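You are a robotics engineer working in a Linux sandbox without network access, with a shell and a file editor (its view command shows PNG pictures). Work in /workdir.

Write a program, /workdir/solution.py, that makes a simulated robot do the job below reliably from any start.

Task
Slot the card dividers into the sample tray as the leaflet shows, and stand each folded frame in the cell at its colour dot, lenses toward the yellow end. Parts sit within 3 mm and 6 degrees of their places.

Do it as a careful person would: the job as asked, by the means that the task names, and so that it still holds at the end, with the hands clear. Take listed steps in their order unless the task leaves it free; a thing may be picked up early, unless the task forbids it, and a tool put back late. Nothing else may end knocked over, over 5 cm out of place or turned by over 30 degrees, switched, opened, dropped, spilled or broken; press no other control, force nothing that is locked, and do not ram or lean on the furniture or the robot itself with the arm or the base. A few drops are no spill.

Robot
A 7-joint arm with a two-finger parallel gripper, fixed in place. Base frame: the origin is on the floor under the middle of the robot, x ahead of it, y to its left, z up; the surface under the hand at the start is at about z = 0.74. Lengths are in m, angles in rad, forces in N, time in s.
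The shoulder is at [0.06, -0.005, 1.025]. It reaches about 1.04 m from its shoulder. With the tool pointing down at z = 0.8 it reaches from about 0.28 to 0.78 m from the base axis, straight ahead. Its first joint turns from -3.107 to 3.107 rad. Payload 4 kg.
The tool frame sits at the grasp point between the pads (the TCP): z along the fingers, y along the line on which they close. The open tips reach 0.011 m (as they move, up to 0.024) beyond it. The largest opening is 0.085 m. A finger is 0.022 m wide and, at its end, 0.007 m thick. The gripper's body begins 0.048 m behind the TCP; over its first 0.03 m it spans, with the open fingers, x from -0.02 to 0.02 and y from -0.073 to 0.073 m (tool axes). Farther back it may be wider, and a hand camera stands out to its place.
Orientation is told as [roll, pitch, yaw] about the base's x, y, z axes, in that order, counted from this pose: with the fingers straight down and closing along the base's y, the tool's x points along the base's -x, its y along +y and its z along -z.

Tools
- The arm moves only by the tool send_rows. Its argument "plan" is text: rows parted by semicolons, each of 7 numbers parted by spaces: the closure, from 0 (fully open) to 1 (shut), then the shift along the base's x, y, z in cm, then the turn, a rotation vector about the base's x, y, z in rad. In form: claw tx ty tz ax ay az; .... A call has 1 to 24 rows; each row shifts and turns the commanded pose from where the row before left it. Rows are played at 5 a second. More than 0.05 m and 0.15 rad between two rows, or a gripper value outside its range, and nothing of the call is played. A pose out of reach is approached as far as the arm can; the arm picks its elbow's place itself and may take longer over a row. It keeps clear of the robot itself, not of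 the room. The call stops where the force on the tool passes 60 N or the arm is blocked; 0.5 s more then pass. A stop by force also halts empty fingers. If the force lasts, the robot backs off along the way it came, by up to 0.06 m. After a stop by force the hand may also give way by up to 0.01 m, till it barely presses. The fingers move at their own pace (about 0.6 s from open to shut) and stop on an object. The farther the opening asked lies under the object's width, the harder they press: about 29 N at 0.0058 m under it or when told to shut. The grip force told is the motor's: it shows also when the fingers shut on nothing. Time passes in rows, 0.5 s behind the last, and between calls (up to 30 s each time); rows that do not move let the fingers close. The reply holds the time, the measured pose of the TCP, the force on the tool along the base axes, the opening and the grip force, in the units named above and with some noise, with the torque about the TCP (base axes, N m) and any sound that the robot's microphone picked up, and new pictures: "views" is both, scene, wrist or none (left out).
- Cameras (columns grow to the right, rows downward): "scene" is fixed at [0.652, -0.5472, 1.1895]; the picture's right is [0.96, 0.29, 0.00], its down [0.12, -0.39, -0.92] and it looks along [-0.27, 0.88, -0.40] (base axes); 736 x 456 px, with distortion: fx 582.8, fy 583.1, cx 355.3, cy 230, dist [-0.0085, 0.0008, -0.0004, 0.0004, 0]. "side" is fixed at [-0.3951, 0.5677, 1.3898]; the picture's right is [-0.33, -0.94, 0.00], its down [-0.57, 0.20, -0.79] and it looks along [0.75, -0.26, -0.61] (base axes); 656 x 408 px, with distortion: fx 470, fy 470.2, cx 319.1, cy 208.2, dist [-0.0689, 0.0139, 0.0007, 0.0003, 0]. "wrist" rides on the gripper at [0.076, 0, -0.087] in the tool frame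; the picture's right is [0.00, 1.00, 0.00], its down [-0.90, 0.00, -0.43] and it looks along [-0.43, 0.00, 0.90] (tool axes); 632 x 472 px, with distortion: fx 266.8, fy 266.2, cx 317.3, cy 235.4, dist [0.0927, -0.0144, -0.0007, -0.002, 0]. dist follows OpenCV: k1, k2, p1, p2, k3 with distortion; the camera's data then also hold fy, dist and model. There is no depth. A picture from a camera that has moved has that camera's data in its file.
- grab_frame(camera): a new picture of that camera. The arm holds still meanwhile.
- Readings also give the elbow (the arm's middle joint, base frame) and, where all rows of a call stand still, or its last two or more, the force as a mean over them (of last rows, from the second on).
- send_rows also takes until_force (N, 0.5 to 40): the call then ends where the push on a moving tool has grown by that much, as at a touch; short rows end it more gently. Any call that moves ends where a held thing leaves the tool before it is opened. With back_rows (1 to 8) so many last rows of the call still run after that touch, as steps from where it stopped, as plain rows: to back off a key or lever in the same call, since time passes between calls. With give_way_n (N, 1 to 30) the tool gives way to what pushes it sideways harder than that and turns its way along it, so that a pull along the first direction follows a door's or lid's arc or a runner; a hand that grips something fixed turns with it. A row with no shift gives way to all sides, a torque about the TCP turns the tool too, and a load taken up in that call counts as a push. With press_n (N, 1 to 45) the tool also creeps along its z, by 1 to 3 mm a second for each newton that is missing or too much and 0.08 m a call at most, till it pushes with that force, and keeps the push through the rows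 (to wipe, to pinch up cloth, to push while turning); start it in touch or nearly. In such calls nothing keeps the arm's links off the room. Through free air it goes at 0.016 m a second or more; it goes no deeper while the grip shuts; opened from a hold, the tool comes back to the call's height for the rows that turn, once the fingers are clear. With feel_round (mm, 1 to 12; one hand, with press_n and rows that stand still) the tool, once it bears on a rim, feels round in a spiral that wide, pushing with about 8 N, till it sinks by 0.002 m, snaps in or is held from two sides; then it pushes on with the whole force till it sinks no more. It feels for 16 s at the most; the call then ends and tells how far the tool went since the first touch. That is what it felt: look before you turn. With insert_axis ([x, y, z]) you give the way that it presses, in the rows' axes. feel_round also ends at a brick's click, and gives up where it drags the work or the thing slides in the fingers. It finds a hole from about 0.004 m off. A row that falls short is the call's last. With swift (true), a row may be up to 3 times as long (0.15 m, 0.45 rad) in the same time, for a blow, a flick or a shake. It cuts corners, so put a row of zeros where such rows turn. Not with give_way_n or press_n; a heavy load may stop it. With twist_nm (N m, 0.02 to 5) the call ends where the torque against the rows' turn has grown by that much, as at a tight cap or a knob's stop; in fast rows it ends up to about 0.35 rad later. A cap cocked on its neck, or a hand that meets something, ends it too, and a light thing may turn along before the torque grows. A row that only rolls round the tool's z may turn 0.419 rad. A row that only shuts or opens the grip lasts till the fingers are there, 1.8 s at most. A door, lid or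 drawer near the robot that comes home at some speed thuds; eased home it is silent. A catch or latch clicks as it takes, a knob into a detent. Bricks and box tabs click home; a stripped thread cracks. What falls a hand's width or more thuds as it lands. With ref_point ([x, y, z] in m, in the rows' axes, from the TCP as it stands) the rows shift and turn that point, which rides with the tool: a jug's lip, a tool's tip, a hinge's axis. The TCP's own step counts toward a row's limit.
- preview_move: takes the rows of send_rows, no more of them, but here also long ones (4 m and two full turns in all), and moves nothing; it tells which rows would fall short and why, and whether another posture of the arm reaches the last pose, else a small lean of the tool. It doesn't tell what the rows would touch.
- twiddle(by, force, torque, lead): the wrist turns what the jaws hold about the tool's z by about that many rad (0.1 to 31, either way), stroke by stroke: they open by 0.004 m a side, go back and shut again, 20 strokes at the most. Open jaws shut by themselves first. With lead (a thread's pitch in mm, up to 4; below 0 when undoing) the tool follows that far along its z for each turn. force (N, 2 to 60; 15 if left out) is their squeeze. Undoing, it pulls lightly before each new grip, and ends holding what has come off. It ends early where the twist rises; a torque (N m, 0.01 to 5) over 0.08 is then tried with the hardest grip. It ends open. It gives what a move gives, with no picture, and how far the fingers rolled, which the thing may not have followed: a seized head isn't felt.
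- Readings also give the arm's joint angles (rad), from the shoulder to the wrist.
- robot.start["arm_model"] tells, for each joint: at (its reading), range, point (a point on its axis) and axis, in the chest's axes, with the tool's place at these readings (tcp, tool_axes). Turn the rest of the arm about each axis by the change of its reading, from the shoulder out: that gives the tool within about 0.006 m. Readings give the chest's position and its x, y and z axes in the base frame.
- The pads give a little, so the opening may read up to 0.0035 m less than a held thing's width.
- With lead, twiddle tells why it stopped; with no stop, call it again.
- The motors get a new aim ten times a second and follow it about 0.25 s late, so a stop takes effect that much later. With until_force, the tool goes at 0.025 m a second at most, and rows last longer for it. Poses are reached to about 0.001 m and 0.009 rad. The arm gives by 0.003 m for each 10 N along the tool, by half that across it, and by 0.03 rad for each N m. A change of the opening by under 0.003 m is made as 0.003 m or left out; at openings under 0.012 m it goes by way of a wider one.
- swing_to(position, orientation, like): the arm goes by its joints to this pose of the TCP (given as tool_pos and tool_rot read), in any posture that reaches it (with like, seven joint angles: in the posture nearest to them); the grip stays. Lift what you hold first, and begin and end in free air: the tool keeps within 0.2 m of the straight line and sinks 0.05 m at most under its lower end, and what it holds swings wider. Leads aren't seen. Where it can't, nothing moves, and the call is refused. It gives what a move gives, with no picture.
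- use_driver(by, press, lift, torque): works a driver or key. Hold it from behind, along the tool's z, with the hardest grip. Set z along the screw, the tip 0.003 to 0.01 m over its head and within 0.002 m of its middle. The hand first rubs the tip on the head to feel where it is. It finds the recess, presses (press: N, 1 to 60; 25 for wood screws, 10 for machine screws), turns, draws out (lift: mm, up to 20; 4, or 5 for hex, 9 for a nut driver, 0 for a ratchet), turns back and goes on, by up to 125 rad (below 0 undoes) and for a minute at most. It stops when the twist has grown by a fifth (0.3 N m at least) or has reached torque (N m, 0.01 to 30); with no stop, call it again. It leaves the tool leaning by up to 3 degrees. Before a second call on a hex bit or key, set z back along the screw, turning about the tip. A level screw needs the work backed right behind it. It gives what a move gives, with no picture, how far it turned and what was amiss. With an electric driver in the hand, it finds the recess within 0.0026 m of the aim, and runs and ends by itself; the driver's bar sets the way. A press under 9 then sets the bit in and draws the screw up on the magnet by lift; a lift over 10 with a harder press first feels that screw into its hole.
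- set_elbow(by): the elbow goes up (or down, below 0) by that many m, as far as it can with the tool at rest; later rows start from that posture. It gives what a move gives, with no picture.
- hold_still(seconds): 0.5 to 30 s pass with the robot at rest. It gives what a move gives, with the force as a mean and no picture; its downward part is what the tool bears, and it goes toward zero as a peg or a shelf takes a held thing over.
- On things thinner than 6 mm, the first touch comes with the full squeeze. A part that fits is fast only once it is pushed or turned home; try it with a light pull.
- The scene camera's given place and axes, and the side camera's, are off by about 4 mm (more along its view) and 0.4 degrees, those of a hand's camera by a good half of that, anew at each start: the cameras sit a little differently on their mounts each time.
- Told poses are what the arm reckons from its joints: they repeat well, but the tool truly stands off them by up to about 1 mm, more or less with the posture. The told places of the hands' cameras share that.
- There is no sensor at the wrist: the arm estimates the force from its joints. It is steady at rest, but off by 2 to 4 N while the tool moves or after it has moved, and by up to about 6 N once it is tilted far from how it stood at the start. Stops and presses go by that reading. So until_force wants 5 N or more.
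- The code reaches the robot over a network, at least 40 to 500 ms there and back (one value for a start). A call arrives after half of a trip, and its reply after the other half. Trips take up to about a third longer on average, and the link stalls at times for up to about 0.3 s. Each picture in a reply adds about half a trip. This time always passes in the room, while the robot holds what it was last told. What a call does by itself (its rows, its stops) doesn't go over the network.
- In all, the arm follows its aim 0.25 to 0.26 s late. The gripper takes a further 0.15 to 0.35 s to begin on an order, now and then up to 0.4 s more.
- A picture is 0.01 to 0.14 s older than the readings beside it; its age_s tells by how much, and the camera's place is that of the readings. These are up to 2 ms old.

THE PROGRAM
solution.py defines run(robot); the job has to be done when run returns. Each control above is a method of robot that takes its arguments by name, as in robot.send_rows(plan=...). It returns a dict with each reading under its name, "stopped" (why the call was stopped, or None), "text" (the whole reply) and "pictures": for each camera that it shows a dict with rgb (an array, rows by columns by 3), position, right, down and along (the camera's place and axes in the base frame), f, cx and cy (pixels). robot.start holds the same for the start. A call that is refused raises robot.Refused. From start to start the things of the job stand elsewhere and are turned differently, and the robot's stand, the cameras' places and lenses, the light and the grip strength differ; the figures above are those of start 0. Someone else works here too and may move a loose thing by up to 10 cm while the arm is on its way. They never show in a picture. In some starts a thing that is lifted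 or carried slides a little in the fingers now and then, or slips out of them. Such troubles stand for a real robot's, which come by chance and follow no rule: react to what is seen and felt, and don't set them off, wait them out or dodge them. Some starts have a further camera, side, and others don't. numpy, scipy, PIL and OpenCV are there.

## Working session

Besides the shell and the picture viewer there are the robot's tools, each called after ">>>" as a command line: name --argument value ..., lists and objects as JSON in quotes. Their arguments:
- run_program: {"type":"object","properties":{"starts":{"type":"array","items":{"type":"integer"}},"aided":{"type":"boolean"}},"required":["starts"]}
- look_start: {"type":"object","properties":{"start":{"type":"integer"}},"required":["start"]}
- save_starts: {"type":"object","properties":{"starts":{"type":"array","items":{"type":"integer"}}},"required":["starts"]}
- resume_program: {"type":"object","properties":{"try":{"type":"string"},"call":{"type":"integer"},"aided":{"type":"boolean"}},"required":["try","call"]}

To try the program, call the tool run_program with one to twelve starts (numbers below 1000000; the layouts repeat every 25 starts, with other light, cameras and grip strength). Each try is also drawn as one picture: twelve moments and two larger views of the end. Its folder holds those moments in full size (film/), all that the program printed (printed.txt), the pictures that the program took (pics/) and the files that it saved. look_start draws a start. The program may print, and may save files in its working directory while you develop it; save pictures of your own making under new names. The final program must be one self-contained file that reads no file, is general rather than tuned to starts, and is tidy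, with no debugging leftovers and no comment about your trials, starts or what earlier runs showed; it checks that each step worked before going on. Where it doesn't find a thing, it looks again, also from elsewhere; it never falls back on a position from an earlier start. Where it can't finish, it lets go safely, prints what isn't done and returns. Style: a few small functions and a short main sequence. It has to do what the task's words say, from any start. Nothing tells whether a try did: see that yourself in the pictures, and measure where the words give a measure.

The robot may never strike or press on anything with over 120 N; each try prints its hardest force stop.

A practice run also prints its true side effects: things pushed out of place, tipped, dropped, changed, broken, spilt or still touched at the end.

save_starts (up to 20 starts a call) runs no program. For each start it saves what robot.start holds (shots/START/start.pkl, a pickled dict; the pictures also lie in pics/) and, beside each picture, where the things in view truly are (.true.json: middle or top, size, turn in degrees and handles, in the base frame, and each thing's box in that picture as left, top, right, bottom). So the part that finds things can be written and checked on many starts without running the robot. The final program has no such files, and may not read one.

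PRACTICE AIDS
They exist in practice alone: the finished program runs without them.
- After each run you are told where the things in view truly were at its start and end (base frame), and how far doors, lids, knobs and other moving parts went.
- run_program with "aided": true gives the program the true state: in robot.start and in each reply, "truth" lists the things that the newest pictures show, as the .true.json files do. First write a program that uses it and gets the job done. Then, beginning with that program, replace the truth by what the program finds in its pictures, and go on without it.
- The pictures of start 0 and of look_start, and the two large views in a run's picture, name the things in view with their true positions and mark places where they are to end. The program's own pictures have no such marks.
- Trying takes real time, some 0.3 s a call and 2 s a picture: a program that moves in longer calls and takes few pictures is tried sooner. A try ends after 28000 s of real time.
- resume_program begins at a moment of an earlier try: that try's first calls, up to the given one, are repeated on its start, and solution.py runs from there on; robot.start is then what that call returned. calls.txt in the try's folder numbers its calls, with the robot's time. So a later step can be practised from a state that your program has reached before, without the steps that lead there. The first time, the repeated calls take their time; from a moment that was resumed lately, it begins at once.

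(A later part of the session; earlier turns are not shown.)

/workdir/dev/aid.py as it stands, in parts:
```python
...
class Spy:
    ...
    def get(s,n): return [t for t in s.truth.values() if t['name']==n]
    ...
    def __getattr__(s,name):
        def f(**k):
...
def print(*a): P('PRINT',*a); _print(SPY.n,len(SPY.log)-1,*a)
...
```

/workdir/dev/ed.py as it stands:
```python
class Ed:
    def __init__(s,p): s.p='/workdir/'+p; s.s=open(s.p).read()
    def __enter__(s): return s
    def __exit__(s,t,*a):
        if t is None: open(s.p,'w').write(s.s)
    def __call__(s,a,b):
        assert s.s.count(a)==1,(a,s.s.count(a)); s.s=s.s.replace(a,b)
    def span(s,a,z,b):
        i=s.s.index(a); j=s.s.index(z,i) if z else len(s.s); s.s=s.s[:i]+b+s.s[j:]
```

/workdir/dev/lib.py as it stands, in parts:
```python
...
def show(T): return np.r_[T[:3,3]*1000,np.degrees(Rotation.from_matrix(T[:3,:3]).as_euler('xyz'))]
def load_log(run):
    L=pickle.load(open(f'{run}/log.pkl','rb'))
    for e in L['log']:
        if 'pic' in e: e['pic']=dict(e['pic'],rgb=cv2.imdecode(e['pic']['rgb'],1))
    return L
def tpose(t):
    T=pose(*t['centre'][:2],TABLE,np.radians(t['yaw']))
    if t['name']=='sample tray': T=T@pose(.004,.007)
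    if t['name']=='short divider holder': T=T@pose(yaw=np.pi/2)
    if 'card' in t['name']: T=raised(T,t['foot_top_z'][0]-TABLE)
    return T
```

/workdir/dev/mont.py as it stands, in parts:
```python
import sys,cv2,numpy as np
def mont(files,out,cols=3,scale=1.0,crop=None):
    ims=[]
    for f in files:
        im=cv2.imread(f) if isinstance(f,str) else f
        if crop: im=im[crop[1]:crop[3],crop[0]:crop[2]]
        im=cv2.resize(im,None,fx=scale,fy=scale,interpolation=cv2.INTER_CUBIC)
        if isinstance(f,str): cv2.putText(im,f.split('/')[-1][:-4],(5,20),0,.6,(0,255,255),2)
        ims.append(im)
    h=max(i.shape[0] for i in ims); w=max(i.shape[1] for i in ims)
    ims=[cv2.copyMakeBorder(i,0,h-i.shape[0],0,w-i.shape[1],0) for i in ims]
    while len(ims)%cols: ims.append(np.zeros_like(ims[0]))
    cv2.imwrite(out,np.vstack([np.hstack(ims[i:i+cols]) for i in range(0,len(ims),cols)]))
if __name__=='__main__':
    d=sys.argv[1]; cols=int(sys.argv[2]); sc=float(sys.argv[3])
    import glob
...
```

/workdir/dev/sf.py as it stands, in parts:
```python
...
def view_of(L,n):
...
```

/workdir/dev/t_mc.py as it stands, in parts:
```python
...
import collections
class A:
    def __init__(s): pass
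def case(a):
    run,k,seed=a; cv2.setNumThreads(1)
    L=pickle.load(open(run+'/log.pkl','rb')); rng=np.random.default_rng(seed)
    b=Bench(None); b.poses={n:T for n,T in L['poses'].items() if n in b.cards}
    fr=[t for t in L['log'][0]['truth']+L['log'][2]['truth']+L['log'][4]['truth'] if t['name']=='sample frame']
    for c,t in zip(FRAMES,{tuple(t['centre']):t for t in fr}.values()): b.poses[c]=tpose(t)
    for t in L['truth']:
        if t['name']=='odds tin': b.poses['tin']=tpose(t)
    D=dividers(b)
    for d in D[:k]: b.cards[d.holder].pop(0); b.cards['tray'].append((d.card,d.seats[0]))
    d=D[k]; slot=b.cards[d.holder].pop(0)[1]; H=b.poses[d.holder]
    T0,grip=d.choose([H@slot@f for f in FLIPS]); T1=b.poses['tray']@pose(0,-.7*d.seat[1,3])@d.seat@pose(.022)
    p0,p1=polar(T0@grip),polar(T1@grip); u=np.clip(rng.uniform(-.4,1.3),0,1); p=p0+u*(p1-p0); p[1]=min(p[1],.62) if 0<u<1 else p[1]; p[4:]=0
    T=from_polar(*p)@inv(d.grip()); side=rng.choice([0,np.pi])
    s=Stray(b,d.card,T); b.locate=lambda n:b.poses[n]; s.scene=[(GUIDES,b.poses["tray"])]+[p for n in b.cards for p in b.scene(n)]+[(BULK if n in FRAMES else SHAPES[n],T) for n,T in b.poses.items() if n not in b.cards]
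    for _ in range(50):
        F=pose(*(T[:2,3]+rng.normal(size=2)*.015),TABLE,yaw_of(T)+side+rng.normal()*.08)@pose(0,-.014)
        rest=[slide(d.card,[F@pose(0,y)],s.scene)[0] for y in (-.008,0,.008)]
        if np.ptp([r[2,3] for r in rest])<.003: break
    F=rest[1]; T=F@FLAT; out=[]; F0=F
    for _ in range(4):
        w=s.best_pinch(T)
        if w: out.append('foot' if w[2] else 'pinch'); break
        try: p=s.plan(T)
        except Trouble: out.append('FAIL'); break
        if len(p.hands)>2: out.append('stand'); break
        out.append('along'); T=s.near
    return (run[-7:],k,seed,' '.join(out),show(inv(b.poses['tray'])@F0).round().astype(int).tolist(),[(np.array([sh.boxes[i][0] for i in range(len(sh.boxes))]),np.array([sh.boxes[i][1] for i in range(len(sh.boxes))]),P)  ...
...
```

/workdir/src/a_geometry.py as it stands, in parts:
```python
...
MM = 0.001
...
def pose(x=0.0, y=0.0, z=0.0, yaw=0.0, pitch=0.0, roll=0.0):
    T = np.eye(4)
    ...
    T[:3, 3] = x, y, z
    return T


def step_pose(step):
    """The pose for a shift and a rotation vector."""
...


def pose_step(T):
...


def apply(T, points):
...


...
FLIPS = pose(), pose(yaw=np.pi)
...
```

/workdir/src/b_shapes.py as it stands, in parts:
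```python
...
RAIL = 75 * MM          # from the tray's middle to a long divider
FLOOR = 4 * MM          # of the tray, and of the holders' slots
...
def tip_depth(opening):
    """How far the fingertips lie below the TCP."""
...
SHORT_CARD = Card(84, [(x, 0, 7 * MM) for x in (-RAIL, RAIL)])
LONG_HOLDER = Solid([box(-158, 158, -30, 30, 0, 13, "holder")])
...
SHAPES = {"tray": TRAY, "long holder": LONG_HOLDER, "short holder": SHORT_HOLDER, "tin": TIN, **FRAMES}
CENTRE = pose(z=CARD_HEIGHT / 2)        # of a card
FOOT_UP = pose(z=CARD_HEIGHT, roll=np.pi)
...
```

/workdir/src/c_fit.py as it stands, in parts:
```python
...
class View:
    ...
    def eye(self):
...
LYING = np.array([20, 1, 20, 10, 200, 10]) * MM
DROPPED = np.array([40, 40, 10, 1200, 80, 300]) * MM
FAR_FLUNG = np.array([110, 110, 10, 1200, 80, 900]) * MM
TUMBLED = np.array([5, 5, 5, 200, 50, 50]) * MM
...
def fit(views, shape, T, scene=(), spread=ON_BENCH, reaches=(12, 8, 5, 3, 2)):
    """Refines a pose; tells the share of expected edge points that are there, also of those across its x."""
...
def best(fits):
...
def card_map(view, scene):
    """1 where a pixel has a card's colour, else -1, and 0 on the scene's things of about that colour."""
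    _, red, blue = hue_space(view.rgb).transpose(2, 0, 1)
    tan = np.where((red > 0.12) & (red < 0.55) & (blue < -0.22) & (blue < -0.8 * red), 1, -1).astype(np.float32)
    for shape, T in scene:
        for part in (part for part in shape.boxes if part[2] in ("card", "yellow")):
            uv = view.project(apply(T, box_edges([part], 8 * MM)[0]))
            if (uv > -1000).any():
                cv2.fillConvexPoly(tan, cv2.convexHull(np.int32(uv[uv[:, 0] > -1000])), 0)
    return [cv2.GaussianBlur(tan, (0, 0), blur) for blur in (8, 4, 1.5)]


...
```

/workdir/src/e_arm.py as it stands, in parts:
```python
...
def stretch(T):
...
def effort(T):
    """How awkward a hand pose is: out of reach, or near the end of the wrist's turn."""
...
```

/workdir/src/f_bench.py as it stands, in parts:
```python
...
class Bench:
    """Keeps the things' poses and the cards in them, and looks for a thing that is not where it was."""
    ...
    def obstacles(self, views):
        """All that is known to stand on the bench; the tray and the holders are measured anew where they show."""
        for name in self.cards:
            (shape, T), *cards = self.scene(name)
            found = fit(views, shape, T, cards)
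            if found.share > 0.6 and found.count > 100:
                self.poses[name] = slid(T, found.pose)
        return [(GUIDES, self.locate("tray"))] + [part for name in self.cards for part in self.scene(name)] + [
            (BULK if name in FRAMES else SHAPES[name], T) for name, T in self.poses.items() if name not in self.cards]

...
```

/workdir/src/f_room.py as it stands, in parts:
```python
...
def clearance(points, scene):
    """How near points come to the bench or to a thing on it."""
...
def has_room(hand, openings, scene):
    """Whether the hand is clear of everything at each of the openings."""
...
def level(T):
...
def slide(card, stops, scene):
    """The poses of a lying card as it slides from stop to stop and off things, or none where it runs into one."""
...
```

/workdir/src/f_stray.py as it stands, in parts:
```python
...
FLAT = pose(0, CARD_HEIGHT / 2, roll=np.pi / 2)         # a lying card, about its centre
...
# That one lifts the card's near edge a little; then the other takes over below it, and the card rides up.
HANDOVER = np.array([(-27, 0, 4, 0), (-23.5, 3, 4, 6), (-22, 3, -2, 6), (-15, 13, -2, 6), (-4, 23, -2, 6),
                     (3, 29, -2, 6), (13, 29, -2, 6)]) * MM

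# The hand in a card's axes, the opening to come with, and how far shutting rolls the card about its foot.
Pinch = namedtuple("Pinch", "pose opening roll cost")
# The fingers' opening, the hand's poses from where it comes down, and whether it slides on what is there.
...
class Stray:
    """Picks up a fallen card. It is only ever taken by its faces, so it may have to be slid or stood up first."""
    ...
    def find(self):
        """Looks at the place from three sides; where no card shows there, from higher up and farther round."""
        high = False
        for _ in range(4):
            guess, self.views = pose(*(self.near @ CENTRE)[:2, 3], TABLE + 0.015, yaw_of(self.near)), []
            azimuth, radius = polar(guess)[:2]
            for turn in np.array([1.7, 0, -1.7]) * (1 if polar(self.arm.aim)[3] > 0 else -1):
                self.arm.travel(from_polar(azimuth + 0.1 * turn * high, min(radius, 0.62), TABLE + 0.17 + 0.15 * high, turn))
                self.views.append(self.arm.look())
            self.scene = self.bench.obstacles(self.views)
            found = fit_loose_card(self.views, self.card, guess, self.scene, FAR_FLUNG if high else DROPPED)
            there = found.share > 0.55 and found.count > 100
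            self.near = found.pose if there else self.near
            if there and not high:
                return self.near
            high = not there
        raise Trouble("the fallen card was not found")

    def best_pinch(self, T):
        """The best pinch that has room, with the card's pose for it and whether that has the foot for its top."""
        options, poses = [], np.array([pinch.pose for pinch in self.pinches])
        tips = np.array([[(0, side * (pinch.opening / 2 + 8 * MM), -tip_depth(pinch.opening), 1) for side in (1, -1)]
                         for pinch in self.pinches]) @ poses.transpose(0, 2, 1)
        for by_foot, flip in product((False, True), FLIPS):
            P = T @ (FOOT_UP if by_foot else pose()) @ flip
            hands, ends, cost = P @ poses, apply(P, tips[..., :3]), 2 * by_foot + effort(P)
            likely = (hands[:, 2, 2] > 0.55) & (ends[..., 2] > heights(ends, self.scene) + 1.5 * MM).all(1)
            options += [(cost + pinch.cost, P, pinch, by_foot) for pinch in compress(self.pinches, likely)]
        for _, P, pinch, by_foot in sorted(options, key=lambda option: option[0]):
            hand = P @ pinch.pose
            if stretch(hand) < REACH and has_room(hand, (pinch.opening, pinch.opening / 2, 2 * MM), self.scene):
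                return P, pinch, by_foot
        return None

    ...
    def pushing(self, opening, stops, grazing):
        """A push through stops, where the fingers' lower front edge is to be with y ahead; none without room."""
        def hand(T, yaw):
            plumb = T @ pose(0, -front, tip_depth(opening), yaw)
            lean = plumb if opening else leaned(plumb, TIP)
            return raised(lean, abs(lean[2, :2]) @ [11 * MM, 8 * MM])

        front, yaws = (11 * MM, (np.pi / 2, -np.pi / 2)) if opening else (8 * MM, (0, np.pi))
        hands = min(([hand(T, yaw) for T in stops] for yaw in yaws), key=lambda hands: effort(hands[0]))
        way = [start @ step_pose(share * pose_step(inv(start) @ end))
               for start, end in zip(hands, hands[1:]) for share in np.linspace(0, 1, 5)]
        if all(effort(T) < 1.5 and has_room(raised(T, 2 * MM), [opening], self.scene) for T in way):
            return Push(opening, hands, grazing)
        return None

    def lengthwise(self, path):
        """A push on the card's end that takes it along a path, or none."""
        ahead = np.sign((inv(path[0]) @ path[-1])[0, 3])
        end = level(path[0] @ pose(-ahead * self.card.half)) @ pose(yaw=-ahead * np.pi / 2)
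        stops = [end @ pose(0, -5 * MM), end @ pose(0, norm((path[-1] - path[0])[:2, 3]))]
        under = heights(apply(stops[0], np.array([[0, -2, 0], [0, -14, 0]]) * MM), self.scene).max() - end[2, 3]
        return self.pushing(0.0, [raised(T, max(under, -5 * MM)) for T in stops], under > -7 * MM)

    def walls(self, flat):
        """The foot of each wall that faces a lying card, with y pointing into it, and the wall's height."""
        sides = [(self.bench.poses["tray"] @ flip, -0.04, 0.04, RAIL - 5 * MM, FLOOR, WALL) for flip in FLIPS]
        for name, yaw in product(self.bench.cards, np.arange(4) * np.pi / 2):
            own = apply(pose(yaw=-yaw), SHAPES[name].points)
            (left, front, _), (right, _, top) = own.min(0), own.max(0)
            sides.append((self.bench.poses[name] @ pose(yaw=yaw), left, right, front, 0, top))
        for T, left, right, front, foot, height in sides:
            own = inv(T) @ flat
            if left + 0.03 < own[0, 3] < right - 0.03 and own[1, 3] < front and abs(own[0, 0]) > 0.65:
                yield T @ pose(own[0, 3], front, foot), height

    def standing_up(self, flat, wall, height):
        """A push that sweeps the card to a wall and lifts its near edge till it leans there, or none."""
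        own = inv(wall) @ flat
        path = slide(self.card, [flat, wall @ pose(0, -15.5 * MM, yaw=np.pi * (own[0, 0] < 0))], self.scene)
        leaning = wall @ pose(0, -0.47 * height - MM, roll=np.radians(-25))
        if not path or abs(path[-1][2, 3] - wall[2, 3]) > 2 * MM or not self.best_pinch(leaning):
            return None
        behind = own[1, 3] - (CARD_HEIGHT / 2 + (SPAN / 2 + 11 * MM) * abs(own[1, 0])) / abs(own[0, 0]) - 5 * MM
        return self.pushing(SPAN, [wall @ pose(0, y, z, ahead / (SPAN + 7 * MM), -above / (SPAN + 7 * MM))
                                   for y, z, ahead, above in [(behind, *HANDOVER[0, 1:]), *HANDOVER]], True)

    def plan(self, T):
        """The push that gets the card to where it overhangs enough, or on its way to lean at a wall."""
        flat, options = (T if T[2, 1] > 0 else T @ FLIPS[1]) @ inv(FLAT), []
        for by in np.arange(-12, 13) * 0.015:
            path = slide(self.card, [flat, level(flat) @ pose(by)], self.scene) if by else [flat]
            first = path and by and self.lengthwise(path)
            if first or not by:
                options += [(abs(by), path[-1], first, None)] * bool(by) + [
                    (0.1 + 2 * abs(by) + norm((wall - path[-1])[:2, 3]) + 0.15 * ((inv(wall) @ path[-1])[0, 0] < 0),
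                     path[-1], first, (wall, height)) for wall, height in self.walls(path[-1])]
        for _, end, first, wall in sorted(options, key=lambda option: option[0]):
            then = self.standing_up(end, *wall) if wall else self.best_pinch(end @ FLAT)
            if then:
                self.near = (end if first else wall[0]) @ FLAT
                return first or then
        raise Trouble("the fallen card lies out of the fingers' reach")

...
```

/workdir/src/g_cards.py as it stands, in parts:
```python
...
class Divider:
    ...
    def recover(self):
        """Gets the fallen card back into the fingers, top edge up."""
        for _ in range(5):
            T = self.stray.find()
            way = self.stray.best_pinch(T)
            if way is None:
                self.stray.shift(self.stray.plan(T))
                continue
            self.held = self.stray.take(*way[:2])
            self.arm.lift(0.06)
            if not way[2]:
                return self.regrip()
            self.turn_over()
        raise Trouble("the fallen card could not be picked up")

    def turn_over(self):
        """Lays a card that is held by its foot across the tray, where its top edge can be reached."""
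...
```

```bash
cd /workdir/dev; python3 t_loose.py 030 | awk '{print}' | cut -c1-100 | awk '{ok=($0 ~ /\[ *-?[012]\.[0-9]* +-?[012]\.[0-9]* +-?[012]\.[0-9]* *\]/); if(!ok) print}'; python3 - <<'E'
from lib import *
from sf import view_of
L=load_log('/workdir/runs/030_start2'); e=L['log'][70]; long_,T,sc,sp,poses=e['loose']; scene=[(globals()[k],P) for k,P in sc]
T=[f for f in e['fits'] if f[0]=='scard'][-1][2]
b=Bench(None); b.poses=poses; s=Stray(b,SHORT_CARD,T); s.scene=scene
print(show(inv(poses['tray'])@T))
for flip in FLIPS:
  P=T@flip
  for p in s.pinches:
    h=P@p.pose
    if abs(p.pose[0,3])<.001 and h[2,2]>.55 and abs(p.pose[2,0])<.01: print(np.degrees(p.roll).round(),p.opening.round(3),'%.2f'%p.cost,'%.3f'%stretch(h),has_room(h,(p.opening,),scene),has_room(h,(.002,),scene),'%.2f'%effort(P),show(inv(poses['tray'])@h))
E
```

```text
030_start1 27 0.99 0.80 677 [-0.7  7.5 -1.8] tilt 124/90 t 4.3
030_start2 51 1.00 1.00 175 [-18.9  59.3  20.9] tilt 8/0 t 3.4
030_start3 67 0.69 0.77 212 [ 5.9  5.4 -7.4] tilt 177/21 t 3.5
[ -6.2   -1.08  33.8  -90.57   0.21 -84.38]
35.0 0.04 0.02 0.767 True True 10.21 [ 21.35   1.56  52.78 -55.57   0.21 -84.38]
35.0 0.04 0.42 0.769 True True 10.21 [ 24.64   1.88  55.04 -55.57   0.21 -84.38]
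35.0 0.04 0.82 0.771 True True 10.21 [ 27.92   2.19  57.3  -55.57   0.21 -84.38]
40.0 0.044 0.20 0.755 True True 10.21 [ 18.04   1.23  53.83 -50.57   0.21 -84.38]
40.0 0.044 0.60 0.756 True True 10.21 [ 21.12   1.52  56.37 -50.57   0.21 -84.38]
40.0 0.044 1.00 0.758 True True 10.21 [ 24.19   1.82  58.91 -50.57   0.21 -84.38]
45.0 0.048 0.37 0.742 True True 10.21 [ 14.63   0.89  54.32 -45.57   0.21 -84.38]
45.0 0.048 0.77 0.744 True True 10.21 [ 17.47   1.16  57.12 -45.57   0.21 -84.38]
45.0 0.048 1.17 0.745 True True 10.21 [ 20.32   1.43  59.92 -45.57   0.21 -84.38]
50.0 0.051 0.55 0.729 True True 10.21 [ 11.23   0.56  54.25 -40.57   0.21 -84.38]
50.0 0.051 0.95 0.731 True True 10.21 [ 13.82   0.8   57.29 -40.57   0.21 -84.38]
50.0 0.051 1.35 0.732 True True 10.21 [ 16.41   1.05  60.33 -40.57   0.21 -84.38]
-50.0 0.051 0.55 0.729 True True 10.80 [11.23  0.56 54.25 40.57 -0.21 95.62]
-50.0 0.051 0.95 0.731 True True 10.80 [13.82  0.8  57.29 40.57 -0.21 95.62]
-50.0 0.051 1.35 0.732 True True 10.80 [16.41  1.05 60.33 40.57 -0.21 95.62]
-45.0 0.048 0.37 0.742 True True 10.80 [14.63  0.89 54.32 45.57 -0.21 95.62]
-45.0 0.048 0.77 0.744 True True 10.80 [17.47  1.16 57.12 45.57 -0.21 95.62]
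-45.0 0.048 1.17 0.745 True True 10.80 [20.32  1.43 59.92 45.57 -0.21 95.62]
-40.0 0.044 0.20 0.755 True True 10.80 [18.04  1.23 53.83 50.57 -0.21 95.62]
-40.0 0.044 0.60 0.756 True True 10.80 [21.12  1.52 56.37 50.57 -0.21 95.62]
-40.0 0.044 1.00 0.758 True True 10.80 [24.19  1.82 58.91 50.57 -0.21 95.62]
-35.0 0.04 0.02 0.767 True True 10.80 [21.35  1.56 52.78 55.57 -0.21 95.62]
-35.0 0.04 0.42 0.769 True True 10.80 [24.64  1.88 55.04 55.57 -0.21 95.62]
-35.0 0.04 0.82 0.771 True True 10.80 [27.92  2.19 57.3  55.57 -0.21 95.62]
```

```bash
cd /workdir/dev; cat > /tmp/e1.py <<'E'
from ed import Ed
with Ed('src/f_stray.py') as r:
    r.span('HANDOVER = np','\n# The hand in a card','''HANDOVER = np.array([(-28, 0, 4, 0), (-24.5, 3, 4, 6), (-20, 3, -2, 6), (-13, 13, -2, 6), (-6, 17, -2, 6),
                     (10, 9, -2, 6)]) * MM
''')
    r.span('        def hand(T, yaw):','        way = [start','''        hands = min(([T @ pose(0, -11 * MM, tip_depth(opening), yaw) for T in stops] for yaw in (np.pi / 2, -np.pi / 2)),
                    key=lambda hands: effort(hands[0]))
''')
    r('''[[0, -2, 0], [0, -14, 0]]) * MM), self.scene).max() - end[2, 3]
        return self.pushing(0.0, [''','''[[0, 0, 0], [0, -22, 0]]) * MM), self.scene).max() - end[2, 3]
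        return self.pushing(12 * MM, [''')
    r('''            hands, ends, cost = P @ poses, apply(P, tips[..., :3]), 2 * by_foot + effort(P)
''','''            hands, ends = P @ poses, apply(P, tips[..., :3])
''')
    r('''            options += [(cost + pinch.cost, P, pinch, by_foot) for pinch in compress(self.pinches, likely)]
''','''            options += [(3 * by_foot + pinch.cost + effort(P @ pinch.pose), P, pinch, by_foot)
                        for pinch in compress(self.pinches, likely)]
''')
    r('''A push that sweeps the card to a wall and lifts its near edge till it leans there, or none.''','''A push that sweeps the card to a wall and lifts its near edge till it stands there, or none.''')
    r('''        leaning = wall @ pose(0, -0.47 * height - MM, roll=np.radians(-25))
        if not path or abs(path[-1][2, 3] - wall[2, 3]) > 2 * MM or not self.best_pinch(leaning):''','''        if not path or abs(path[-1][2, 3] - wall[2, 3]) > 2 * MM or not self.best_pinch(wall @ pose(0, -MM)):''')
    r('def standing_up(self, flat, wall, height):','def standing_up(self, flat, wall):')
    r.span('    def walls(self','    def standing_up','''    def walls(self, flat):
        """The foot of each wall that faces a lying card, with y pointing into it."""
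        sides = [(self.bench.poses["tray"] @ pose(z=FLOOR) @ flip, -0.04, 0.04, RAIL - MM) for flip in FLIPS]
        for name, yaw in product(self.bench.cards, np.arange(4) * np.pi / 2):
            own = apply(pose(yaw=-yaw), SHAPES[name].points)
            sides.append((self.bench.poses[name] @ pose(yaw=yaw), own[:, 0].min(), own[:, 0].max(), own[:, 1].min()))
        for T, left, right, front in sides:
            own = inv(T) @ flat
            if left + 0.03 < own[0, 3] < right - 0.03 and own[1, 3] < front and abs(own[0, 0]) > 0.65:
                yield T @ pose(own[0, 3], front)

''')
    r('path[-1], first, (wall, height)) for wall, height in self.walls(path[-1])]','path[-1], first, wall) for wall in self.walls(path[-1])]')
    r('''            then = self.standing_up(end, *wall) if wall else self.best_pinch(end @ FLAT)''','''            then = self.best_pinch(end @ FLAT) if wall is None else self.standing_up(end, wall)''')
    r('(end if first else wall[0]) @ FLAT','end @ FLAT if first else wall')
    r('on its way to lean at a wall','on its way to stand at a wall')
with Ed('src/f_bench.py') as r:
    r('''            found = fit(views, shape, T, cards)
''','''            found = best(fit(views, shape, T, cards, reaches=(first, 12, 6, 3, 2)) for first in (12, 24))
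''')
E
PYTHONPATH=. python3 /tmp/e1.py; sed -n 60,150p ../src/f_stray.py
python3 - <<'E'
from lib import *
from sf import view_of
L=load_log('/workdir/runs/030_start4'); V=[view_of(L,n) for n in (30,31,32)]; T=L['log'][29]['loose'][4]['long holder']
t=tpose([t for t in L['log'][32]['truth']+L['log'][31]['truth'] if t['name']=='long divider holder'][0])
for re in ((12,12,6,3,2),(24,12,6,3,2),(24,24,12,6,3,2),(32,16,8,4,2)):
    f=fit(V,LONG_HOLDER,T,[],reaches=re); print(re,f[1:],show(inv(T)@f.pose),show(inv(T)@t))
E
```

```text
            likely = (hands[:, 2, 2] > 0.55) & (ends[..., 2] > heights(ends, self.scene) + 1.5 * MM).all(1)
            options += [(3 * by_foot + pinch.cost + effort(P @ pinch.pose), P, pinch, by_foot)
                        for pinch in compress(self.pinches, likely)]
        for _, P, pinch, by_foot in sorted(options, key=lambda option: option[0]):
            hand = P @ pinch.pose
            if stretch(hand) < REACH and has_room(hand, (pinch.opening, pinch.opening / 2, 2 * MM), self.scene):
                return P, pinch, by_foot
        return None

    def take(self, T, pinch):
        """Comes in along the fingers after a close look, and shuts them; gives the card's pose in the hand."""
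        arm, back = self.arm, pose(z=0.03)
        arm.open_to(pinch.opening)
        arm.travel(T @ pinch.pose @ back)
        found = fit([*self.views, arm.look()], self.card, T, self.scene, TUMBLED, (5, 3, 2))
        arm.trim(found.pose @ pinch.pose @ back, FINE)
        arm.touch(arm.aim @ inv(back))
        arm.grip(1 * MM, 5 * MM)
        return inv(arm.hand) @ found.pose @ pose(roll=pinch.roll)

    def pushing(self, opening, stops, grazing):
        """A push through stops, where the fingers' lower front edge is to be with y ahead; none without room."""
        hands = min(([T @ pose(0, -11 * MM, tip_depth(opening), yaw) for T in stops] for yaw in (np.pi / 2, -np.pi / 2)),
                    key=lambda hands: effort(hands[0]))
        way = [start @ step_pose(share * pose_step(inv(start) @ end))
               for start, end in zip(hands, hands[1:]) for share in np.linspace(0, 1, 5)]
        if all(effort(T) < 1.5 and has_room(raised(T, 2 * MM), [opening], self.scene) for T in way):
            return Push(opening, hands, grazing)
        return None

    def lengthwise(self, path):
        """A push on the card's end that takes it along a path, or none."""
        ahead = np.sign((inv(path[0]) @ path[-1])[0, 3])
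        end = level(path[0] @ pose(-ahead * self.card.half)) @ pose(yaw=-ahead * np.pi / 2)
        stops = [end @ pose(0, -5 * MM), end @ pose(0, norm((path[-1] - path[0])[:2, 3]))]
        under = heights(apply(stops[0], np.array([[0, 0, 0], [0, -22, 0]]) * MM), self.scene).max() - end[2, 3]
        return self.pushing(12 * MM, [raised(T, max(under, -5 * MM)) for T in stops], under > -7 * MM)

    def walls(self, flat):
        """The foot of each wall that faces a lying card, with y pointing into it."""
        sides = [(self.bench.poses["tray"] @ pose(z=FLOOR) @ flip, -0.04, 0.04, RAIL - MM) for flip in FLIPS]
        for name, yaw in product(self.bench.cards, np.arange(4) * np.pi / 2):
            own = apply(pose(yaw=-yaw), SHAPES[name].points)
            sides.append((self.bench.poses[name] @ pose(yaw=yaw), own[:, 0].min(), own[:, 0].max(), own[:, 1].min()))
        for T, left, right, front in sides:
            own = inv(T) @ flat
            if left + 0.03 < own[0, 3] < right - 0.03 and own[1, 3] < front and abs(own[0, 0]) > 0.65:
                yield T @ pose(own[0, 3], front)

    def standing_up(self, flat, wall):
        """A push that sweeps the card to a wall and lifts its near edge till it stands there, or none."""
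        own = inv(wall) @ flat
        path = slide(self.card, [flat, wall @ pose(0, -15.5 * MM, yaw=np.pi * (own[0, 0] < 0))], self.scene)
        if not path or abs(path[-1][2, 3] - wall[2, 3]) > 2 * MM or not self.best_pinch(wall @ pose(0, -MM)):
            return None
        behind = own[1, 3] - (CARD_HEIGHT / 2 + (SPAN / 2 + 11 * MM) * abs(own[1, 0])) / abs(own[0, 0]) - 5 * MM
        return self.pushing(SPAN, [wall @ pose(0, y, z, ahead / (SPAN + 7 * MM), -above / (SPAN + 7 * MM))
                                   for y, z, ahead, above in [(behind, *HANDOVER[0, 1:]), *HANDOVER]], True)

    def plan(self, T):
        """The push that gets the card to where it overhangs enough, or on its way to stand at a wall."""
        flat, options = (T if T[2, 1] > 0 else T @ FLIPS[1]) @ inv(FLAT), []
        for by in np.arange(-12, 13) * 0.015:
            path = slide(self.card, [flat, level(flat) @ pose(by)], self.scene) if by else [flat]
            first = path and by and self.lengthwise(path)
            if first or not by:
                options += [(abs(by), path[-1], first, None)] * bool(by) + [
                    (0.1 + 2 * abs(by) + norm((wall - path[-1])[:2, 3]) + 0.15 * ((inv(wall) @ path[-1])[0, 0] < 0),
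                     path[-1], first, wall) for wall in self.walls(path[-1])]
        for _, end, first, wall in sorted(options, key=lambda option: option[0]):
            then = self.best_pinch(end @ FLAT) if wall is None else self.standing_up(end, wall)
            if then:
                self.near = end @ FLAT if first else wall
                return first or then
        raise Trouble("the fallen card lies out of the fingers' reach")

    def shift(self, push):
        """Comes down beside the card, feeling for what lies under it, and pushes."""
        arm, start = self.arm, push.hands[0]
        arm.open_to(push.opening)
        arm.travel(raised(start, 0.035))
        arm.trim(raised(start, 0.035), np.array([0.7, 0.7, 1.2, 5, 8, 12]) * MM)
        arm.feel(raised(arm.aim, -0.035 - 4 * MM * push.grazing))
        if arm.hand[2, 3] > start[2, 3] + 4 * MM:
            raise Trouble("something was in the way")
        off = pose(*(arm.aim - start)[:2, 3], arm.hand[2, 3] - start[2, 3] - 0.8 * MM * push.grazing)
        arm.line(*[off @ hand for hand in push.hands], step=4 * MM, until_force=20)
        arm.lift(0.03)
(12, 12, 6, 3, 2) (np.float64(0.16129032258064516), np.float64(0.4915254237288136), np.int64(85)) [-0.65  7.27  0.06  0.   -0.03 -1.97] [  -1.33   12.43    0.      0.      0.   -178.4 ]
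(24, 12, 6, 3, 2) (np.float64(0.997716894977169), np.float64(1.0), np.int64(437)) [-0.64 13.01  0.02  0.04  0.1   1.65] [  -1.33   12.43    0.      0.      0.   -178.4 ]
(24, 24, 12, 6, 3, 2) (np.float64(0.997716894977169), np.float64(1.0), np.int64(437)) [-0.64 13.01  0.01  0.04  0.1   1.65] [  -1.33   12.43    0.      0.      0.   -178.4 ]
(32, 16, 8, 4, 2) (np.float64(0.997716894977169), np.float64(1.0), np.int64(437)) [-0.64 13.01  0.01  0.04  0.1   1.65] [  -1.33   12.43    0.      0.      0.   -178.4 ]
```

```bash
cd /workdir/dev; cat > /tmp/e1.py <<'E'
from ed import Ed
with Ed('src/f_stray.py') as r:
    r('RAIL - MM) for','RAIL - 5 * MM) for')
    r('''        way = [start @ step_pose(share * pose_step(inv(start) @ end))
               for start, end in zip(hands, hands[1:]) for share in np.linspace(0, 1, 5)]
''','''        way = np.linspace(hands[0], hands[1], 9)
''')
with Ed('src/c_fit.py') as r:
    r('''    def likeliest(poses):
        return max((fit(views, card, T, scene, TUMBLED) for T in poses),
                   key=lambda found: found.share * (1 + found.ends) * min(found.count, 300))
''','''    def merit(found):
        known = any(shape is card and norm(((P - found.pose) @ CENTRE)[:3, 3]) < 3 * MM for shape, P in scene)
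        sunk = clearance(apply(found.pose, card.points), scene) < -4 * MM
        return found.share * (1 + found.ends) * min(found.count, 300) * (not known and not sunk)

    def likeliest(poses):
        return max((fit(views, card, T, scene, TUMBLED) for T in poses), key=merit)
''')
    r('np.int32(uv[uv[:, 0] > -1000])), 0)','np.int32(uv[uv[:, 0] > -1000])), MASK)')
    r('def card_map','import os; MASK=float(os.environ.get("MASK",0)); DROPPED[4]=float(os.environ.get("PIT",.08)); CNT=int(os.environ.get("CNT",3000))\ndef card_map')
    r('T, spread, 3000)','T, spread, CNT)')
with Ed('dev/t_loose.py') as r:
    r("if 'card' in t['name']),","if 'card' in t['name'] and all(norm((P@CENTRE)[:3,3]-t['centre'])>.004 for s,P in scene if s is card)),")
    r("scene,sp); C","scene,DROPPED if sp[0]<.05 else sp); C")
    r("        out.append(","        if norm(apply(inv(C),np.array(t['centre'])))>.003 or f.share<.6: out.append(")
    r("print('\\n'.join(o))","print(*o,sep='\\n',end='\\n'*bool(o))")
    r("        card=LONG","        if any(x in run and n>m for x,m in (('030_start1',27),('030_start3',85),('030_start4',35))): continue\n        card=LONG")
E
PYTHONPATH=. python3 /tmp/e1.py; for c in "0 .08" "-.5 .08" "-.5 .15" "-1 .15"; do set -- $c; echo == $c; MASK=$1 PIT=$2 python3 t_loose.py 030 022 026; done
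```

```text
== 0 .08
030_start2 18 0.64 0.57 376 [-7.1 -1.   7.6] tilt 176/0 t 5.4
030_start2 29 0.40 0.08 397 [21.4 18.1 -7.2] tilt 98/0 t 5.1
030_start2 51 0.71 0.53 248 [  7.8 -52.5 -81.5] tilt 123/6 t 4.2
030_start2 93 0.90 0.40 370 [11.2 -0.6 -0.3] tilt 166/14 t 4.2
030_start4 18 0.72 0.25 431 [ 0.3  4.5 15.5] tilt 143/0 t 4.7
022_start1 42 0.58 0.82 332 [-1.2  0.4 -0.5] tilt 97/92 t 3.9
== -.5 .08
030_start2 18 0.85 0.36 521 [-0.1 -5.5  2.7] tilt 26/0 t 5.0
030_start2 29 0.40 0.08 397 [21.4 18.1 -7.2] tilt 98/0 t 5.3
030_start2 89 0.91 0.20 233 [-11.   -1.2  -1.8] tilt 166/14 t 4.0
030_start4 18 0.77 0.35 532 [ 1.4 -7.8 -2.6] tilt 26/0 t 4.7
022_start1 42 0.58 0.81 336 [-1.2  0.6 -0.6] tilt 96/92 t 3.6
022_start4 43 0.91 0.77 341 [ 0.2 -4.  -1. ] tilt 115/90 t 3.7
== -.5 .15
030_start2 18 0.86 0.38 515 [-0.1 -5.6  2.6] tilt 26/0 t 4.7
030_start2 29 0.44 0.83 439 [  0.  -13.1  11.1] tilt 84/0 t 4.7
030_start4 18 0.78 0.26 548 [-6.1  7.7  2.4] tilt 155/0 t 4.9
022_start1 42 0.58 0.82 320 [-1.2  0.6 -0.6] tilt 96/92 t 3.7
022_start4 43 0.92 0.75 341 [ 0.2 -4.2 -0.9] tilt 113/90 t 3.8
== -1 .15
030_start2 18 0.86 0.38 515 [-0.1 -5.6  2.6] tilt 26/0 t 4.8
030_start2 29 0.44 0.83 439 [  0.  -13.1  11.1] tilt 84/0 t 4.6
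030_start2 40 0.96 1.00 297 [-0.2 -3.   0.2] tilt 166/0 t 3.8
030_start2 89 0.86 0.12 225 [-19.8   1.2   1.9] tilt 14/14 t 3.8
030_start4 18 0.81 0.39 556 [ 1.4 -7.5 -1.9] tilt 25/0 t 4.4
022_start1 42 0.58 0.81 335 [-1.2  0.6 -0.6] tilt 96/92 t 3.5
022_start3 22 0.92 0.89 587 [20.7 -3.6  0.4] tilt 86/90 t 4.1
022_start4 43 0.92 0.75 341 [ 0.2 -4.2 -0.9] tilt 113/90 t 3.3
```

```bash
cd /workdir/dev; cat > /tmp/e1.py <<'E'
from ed import Ed
with Ed('src/c_fit.py') as r:
    r("* (not known and not sunk)","* (not known) * (0.7 if sunk else 1)")
    r('''    return found._replace(''','''    found = likeliest(found.pose @ pose(x * MM) for x in (0, -9, 9, -18, 18))
    return found._replace(''')
E
PYTHONPATH=. python3 /tmp/e1.py; for c in "0 .15 3000" "-.5 .08 3000" "-.5 .15 3000" "-.3 .12 5000"; do set -- $c; echo == $c; MASK=$1 PIT=$2 CNT=$3 python3 t_loose.py 030 022 026; done
```

```text
== 0 .15 3000
030_start2 89 0.93 0.80 247 [ 1.3  6.1 19.7] tilt 157/14 t 4.3
022_start1 42 0.57 0.82 313 [-1.1  0.7 -0.6] tilt 95/92 t 4.3
022_start3 22 0.94 0.55 605 [-1.7 -2.7  0.3] tilt 85/90 t 5.7
== -.5 .08 3000
022_start1 42 0.57 0.82 317 [-1.1  0.8 -0.6] tilt 95/92 t 4.1
022_start3 22 0.94 0.55 605 [-1.7 -2.6  0.3] tilt 85/90 t 4.9
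022_start4 43 0.90 0.74 346 [ 0.2 -4.3 -0.9] tilt 113/90 t 4.0
== -.5 .15 3000
022_start1 42 0.59 0.81 337 [-1.2  0.6 -0.6] tilt 96/92 t 4.1
022_start3 22 0.94 0.55 605 [-1.8 -2.6  0.3] tilt 85/90 t 4.8
022_start4 43 0.91 0.72 340 [ 0.2 -4.1 -0.9] tilt 114/90 t 3.9
== -.3 .12 5000
022_start1 42 0.57 0.82 329 [-1.2  0.6 -0.5] tilt 96/92 t 4.7
022_start3 22 0.94 0.55 605 [-1.7 -2.6  0.3] tilt 85/90 t 5.4
022_start4 43 0.92 0.75 341 [ 0.2 -4.1 -0.9] tilt 114/90 t 4.8
```

```bash
cd /workdir/dev; cat > /tmp/e1.py <<'E'
from ed import Ed
with Ed('src/c_fit.py') as r:
    r('])), MASK)','])), -0.5)')
    r.span('import os; MASK','def card_map','')
    r('T, spread, CNT)','T, spread, 3000)')
    r('[40, 40, 10, 1200, 80, 300]','[40, 40, 10, 1200, 120, 300]')
    r('[110, 110, 10, 1200, 80, 900]','[110, 110, 10, 1200, 120, 900]')
    r('else -1, and 0 on the scene\'s things of about that colour.','else -1, and in between on the scene\'s things of about that colour.')
with Ed('src/f_stray.py') as r:
    r('found.share > 0.55','found.share > 0.5')
with Ed('dev/t_mc.py') as r:
    r("        if w: out.append('foot' if w[2] else 'pinch'); break","""        if w and not w[2]: out.append('pinch'); break
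        if w:
            out.append('foot'); held=inv(w[0]@w[1].pose)@w[0]@pose(roll=w[1].roll); d.held=held; d.stray=s; d.arm=FA(); d.turn_over(); N=s.near
            side=np.sign(N[2,1]); F=level(N)@pose(0,-side*.012,0,np.pi*(side<0)); F=slide(d.card,[F,F],s.scene)[0]; T=F@FLAT; 
            T=max((T@f for f in (pose(),FOOT_UP)),key=lambda Q:-(Q[:3,2]@N[:3,2])); continue""")
    r("class A:","class FA:\n    aim=np.eye(4)\n    def __getattr__(s,n): return lambda *a:None\nclass A:")
    r("range(4)","range(5)")
E
PYTHONPATH=. python3 /tmp/e1.py; time python3 t_mc.py 1 | head -12; cd ..; python3 dev/build.py src/z_main.py dev/aid.py dev/x_cdrop.py
```

```text
Counter({'pinch': 30, 'foot pinch': 17, 'along pinch': 4, 'stand': 3, 'along foot pinch': 2})
Counter({'pinch': 88, 'along pinch': 20, 'along foot pinch': 10, 'foot pinch': 10, 'FAIL': 10, 'along stand': 1, 'stand': 1})
('start13', 3, 3010, 'FAIL', [-340, 54, 33, 0, 0, 83])
('start14', 3, 4010, 'FAIL', [-269, -131, 33, 0, 0, 106])
('start14', 4, 4011, 'FAIL', [-305, -158, 14, 0, 0, -78])
('_start9', 2, 11009, 'FAIL', [-399, 22, 14, 0, 0, -90])
('start21', 4, 15011, 'FAIL', [-294, -139, 14, 0, 0, 88])
('start23', 5, 19012, 'FAIL', [-260, 11, 14, 0, 0, 94])
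('start23', 6, 19013, 'FAIL', [-240, -20, 14, 0, 0, -88])
('start24', 4, 20011, 'FAIL', [-283, -22, 14, 0, 0, 109])
('_start2', 4, 25011, 'FAIL', [-307, -36, 14, 0, 0, -91])
('_start2', 6, 25013, 'FAIL', [-356, 4, 14, 0, 0, 86])
real	1m3.782s
user	1m58.105s
sys	0m2.993s
```

View /workdir/v/m.jpg

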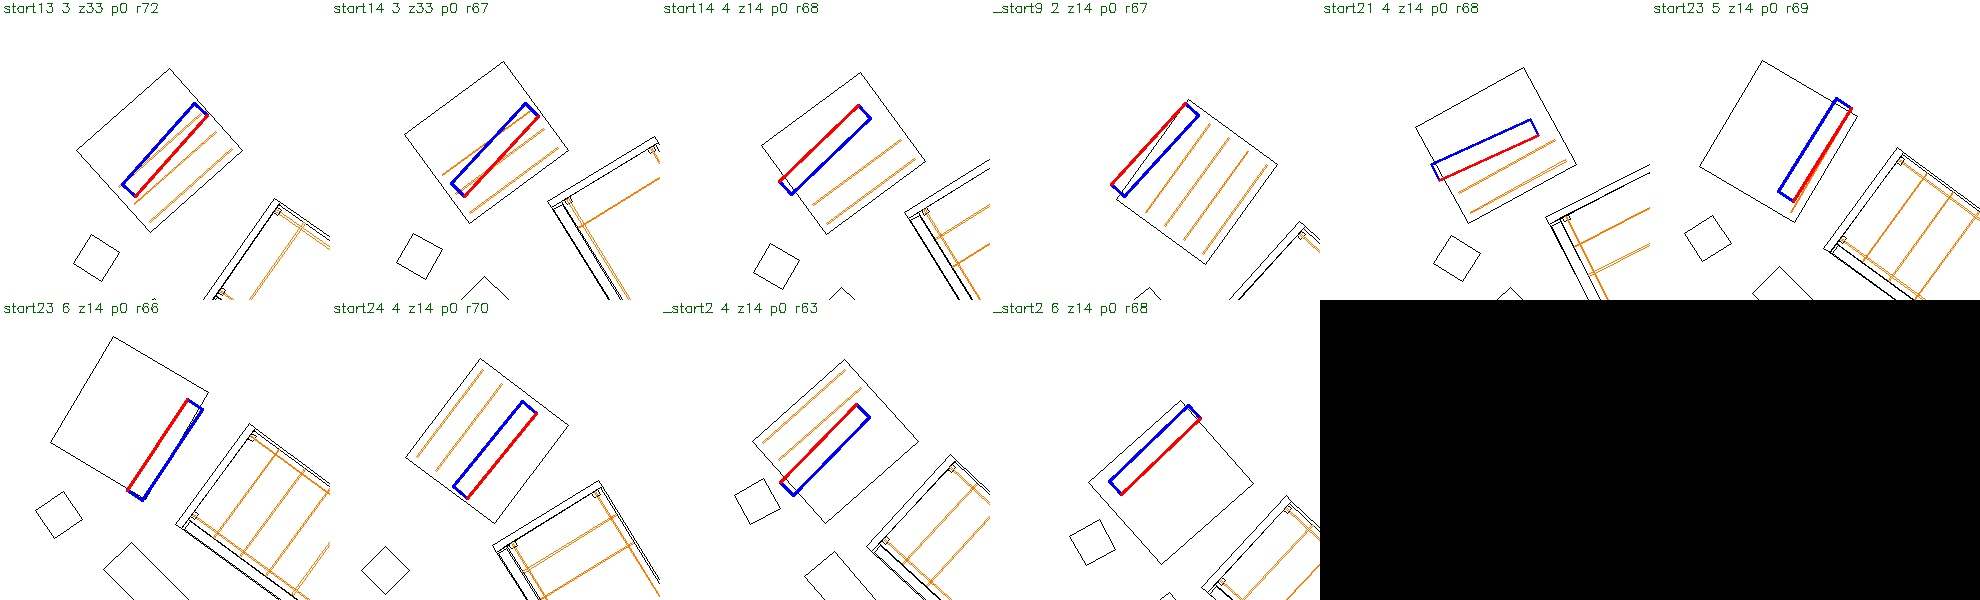

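```bash
cd /workdir; ls; ls dev src runs | head -150; wc -l src/*.py
```

```text
dev
pics
runs
shots
solution.py
src
src_021
start0
v
dev:
aid.py
ba0.pkl
base.py
build.py
cam.py
cheat.py
ed.py
ev.py
ex1.py
ex2.py
ex3.py
ex4.py
ex5.py
frame_ba.py
gather.py
geo.py
lay.py
lib.py
lm.py
mont.py
sf.py
slips.py
solution_023.py
t_bench.py
t_cal.py
t_clear.py
t_col.py
t_cue.py
t_e.py
t_end.py
t_fr.py
t_full.py
t_h2.py
t_hunt.py
t_lens.py
t_loose.py
t_ly.py
t_lysp.py
t_mc.py
t_mount.py
t_mv.py
t_pink.py
t_plan.py
t_reach.py
t_spot.py
t_spot2.py
t_tin.py
t_tray.py
t_x.py
t_zoom.py
tl.py
tray_ba.py
tray_ba2.py
x_cdrop.py
x_drop.py
x_low.py
x_res.py
x_right.py
x_stand.py

runs:
003_start0
004_start0
005_start10
006_start0
007_start0
008_start4
009_start0
010_start1
010_start19
010_start2
010_start20
010_start3
010_start6
011_start10
011_start11
011_start12
011_start13
011_start14
011_start19
011_start4
011_start5
011_start6
011_start7
011_start8
011_start9
012_start15
012_start16
012_start19
012_start21
013_start15
014_start15
015_start15
016_start15
017_start15
018_start15
019_start15
020_start17
020_start18
020_start22
020_start23
020_start24
020_start25
020_start31
020_start32
021_start23
021_start31
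021_start32
021_start43
022_start1
022_start2
022_start3
022_start4
023_start51
023_start52
023_start53
024_start1
024_start2
025_start1
025_start2
026_start1
027_start1
028_start1
029_start1
030_start1
030_start2
030_start3
030_start4

src:
a_geometry.py
b_shapes.py
c_fit.py
d_spot.py
e_arm.py
f_bench.py
f_room.py
f_stray.py
g_cards.py
h_frames.py
z_main.py
   78 src/a_geometry.py
  176 src/b_shapes.py
  237 src/c_fit.py
  157 src/d_spot.py
  178 src/e_arm.py
  116 src/f_bench.py
   55 src/f_room.py
  146 src/f_stray.py
  154 src/g_cards.py
  117 src/h_frames.py
   40 src/z_main.py
 1454 total
```

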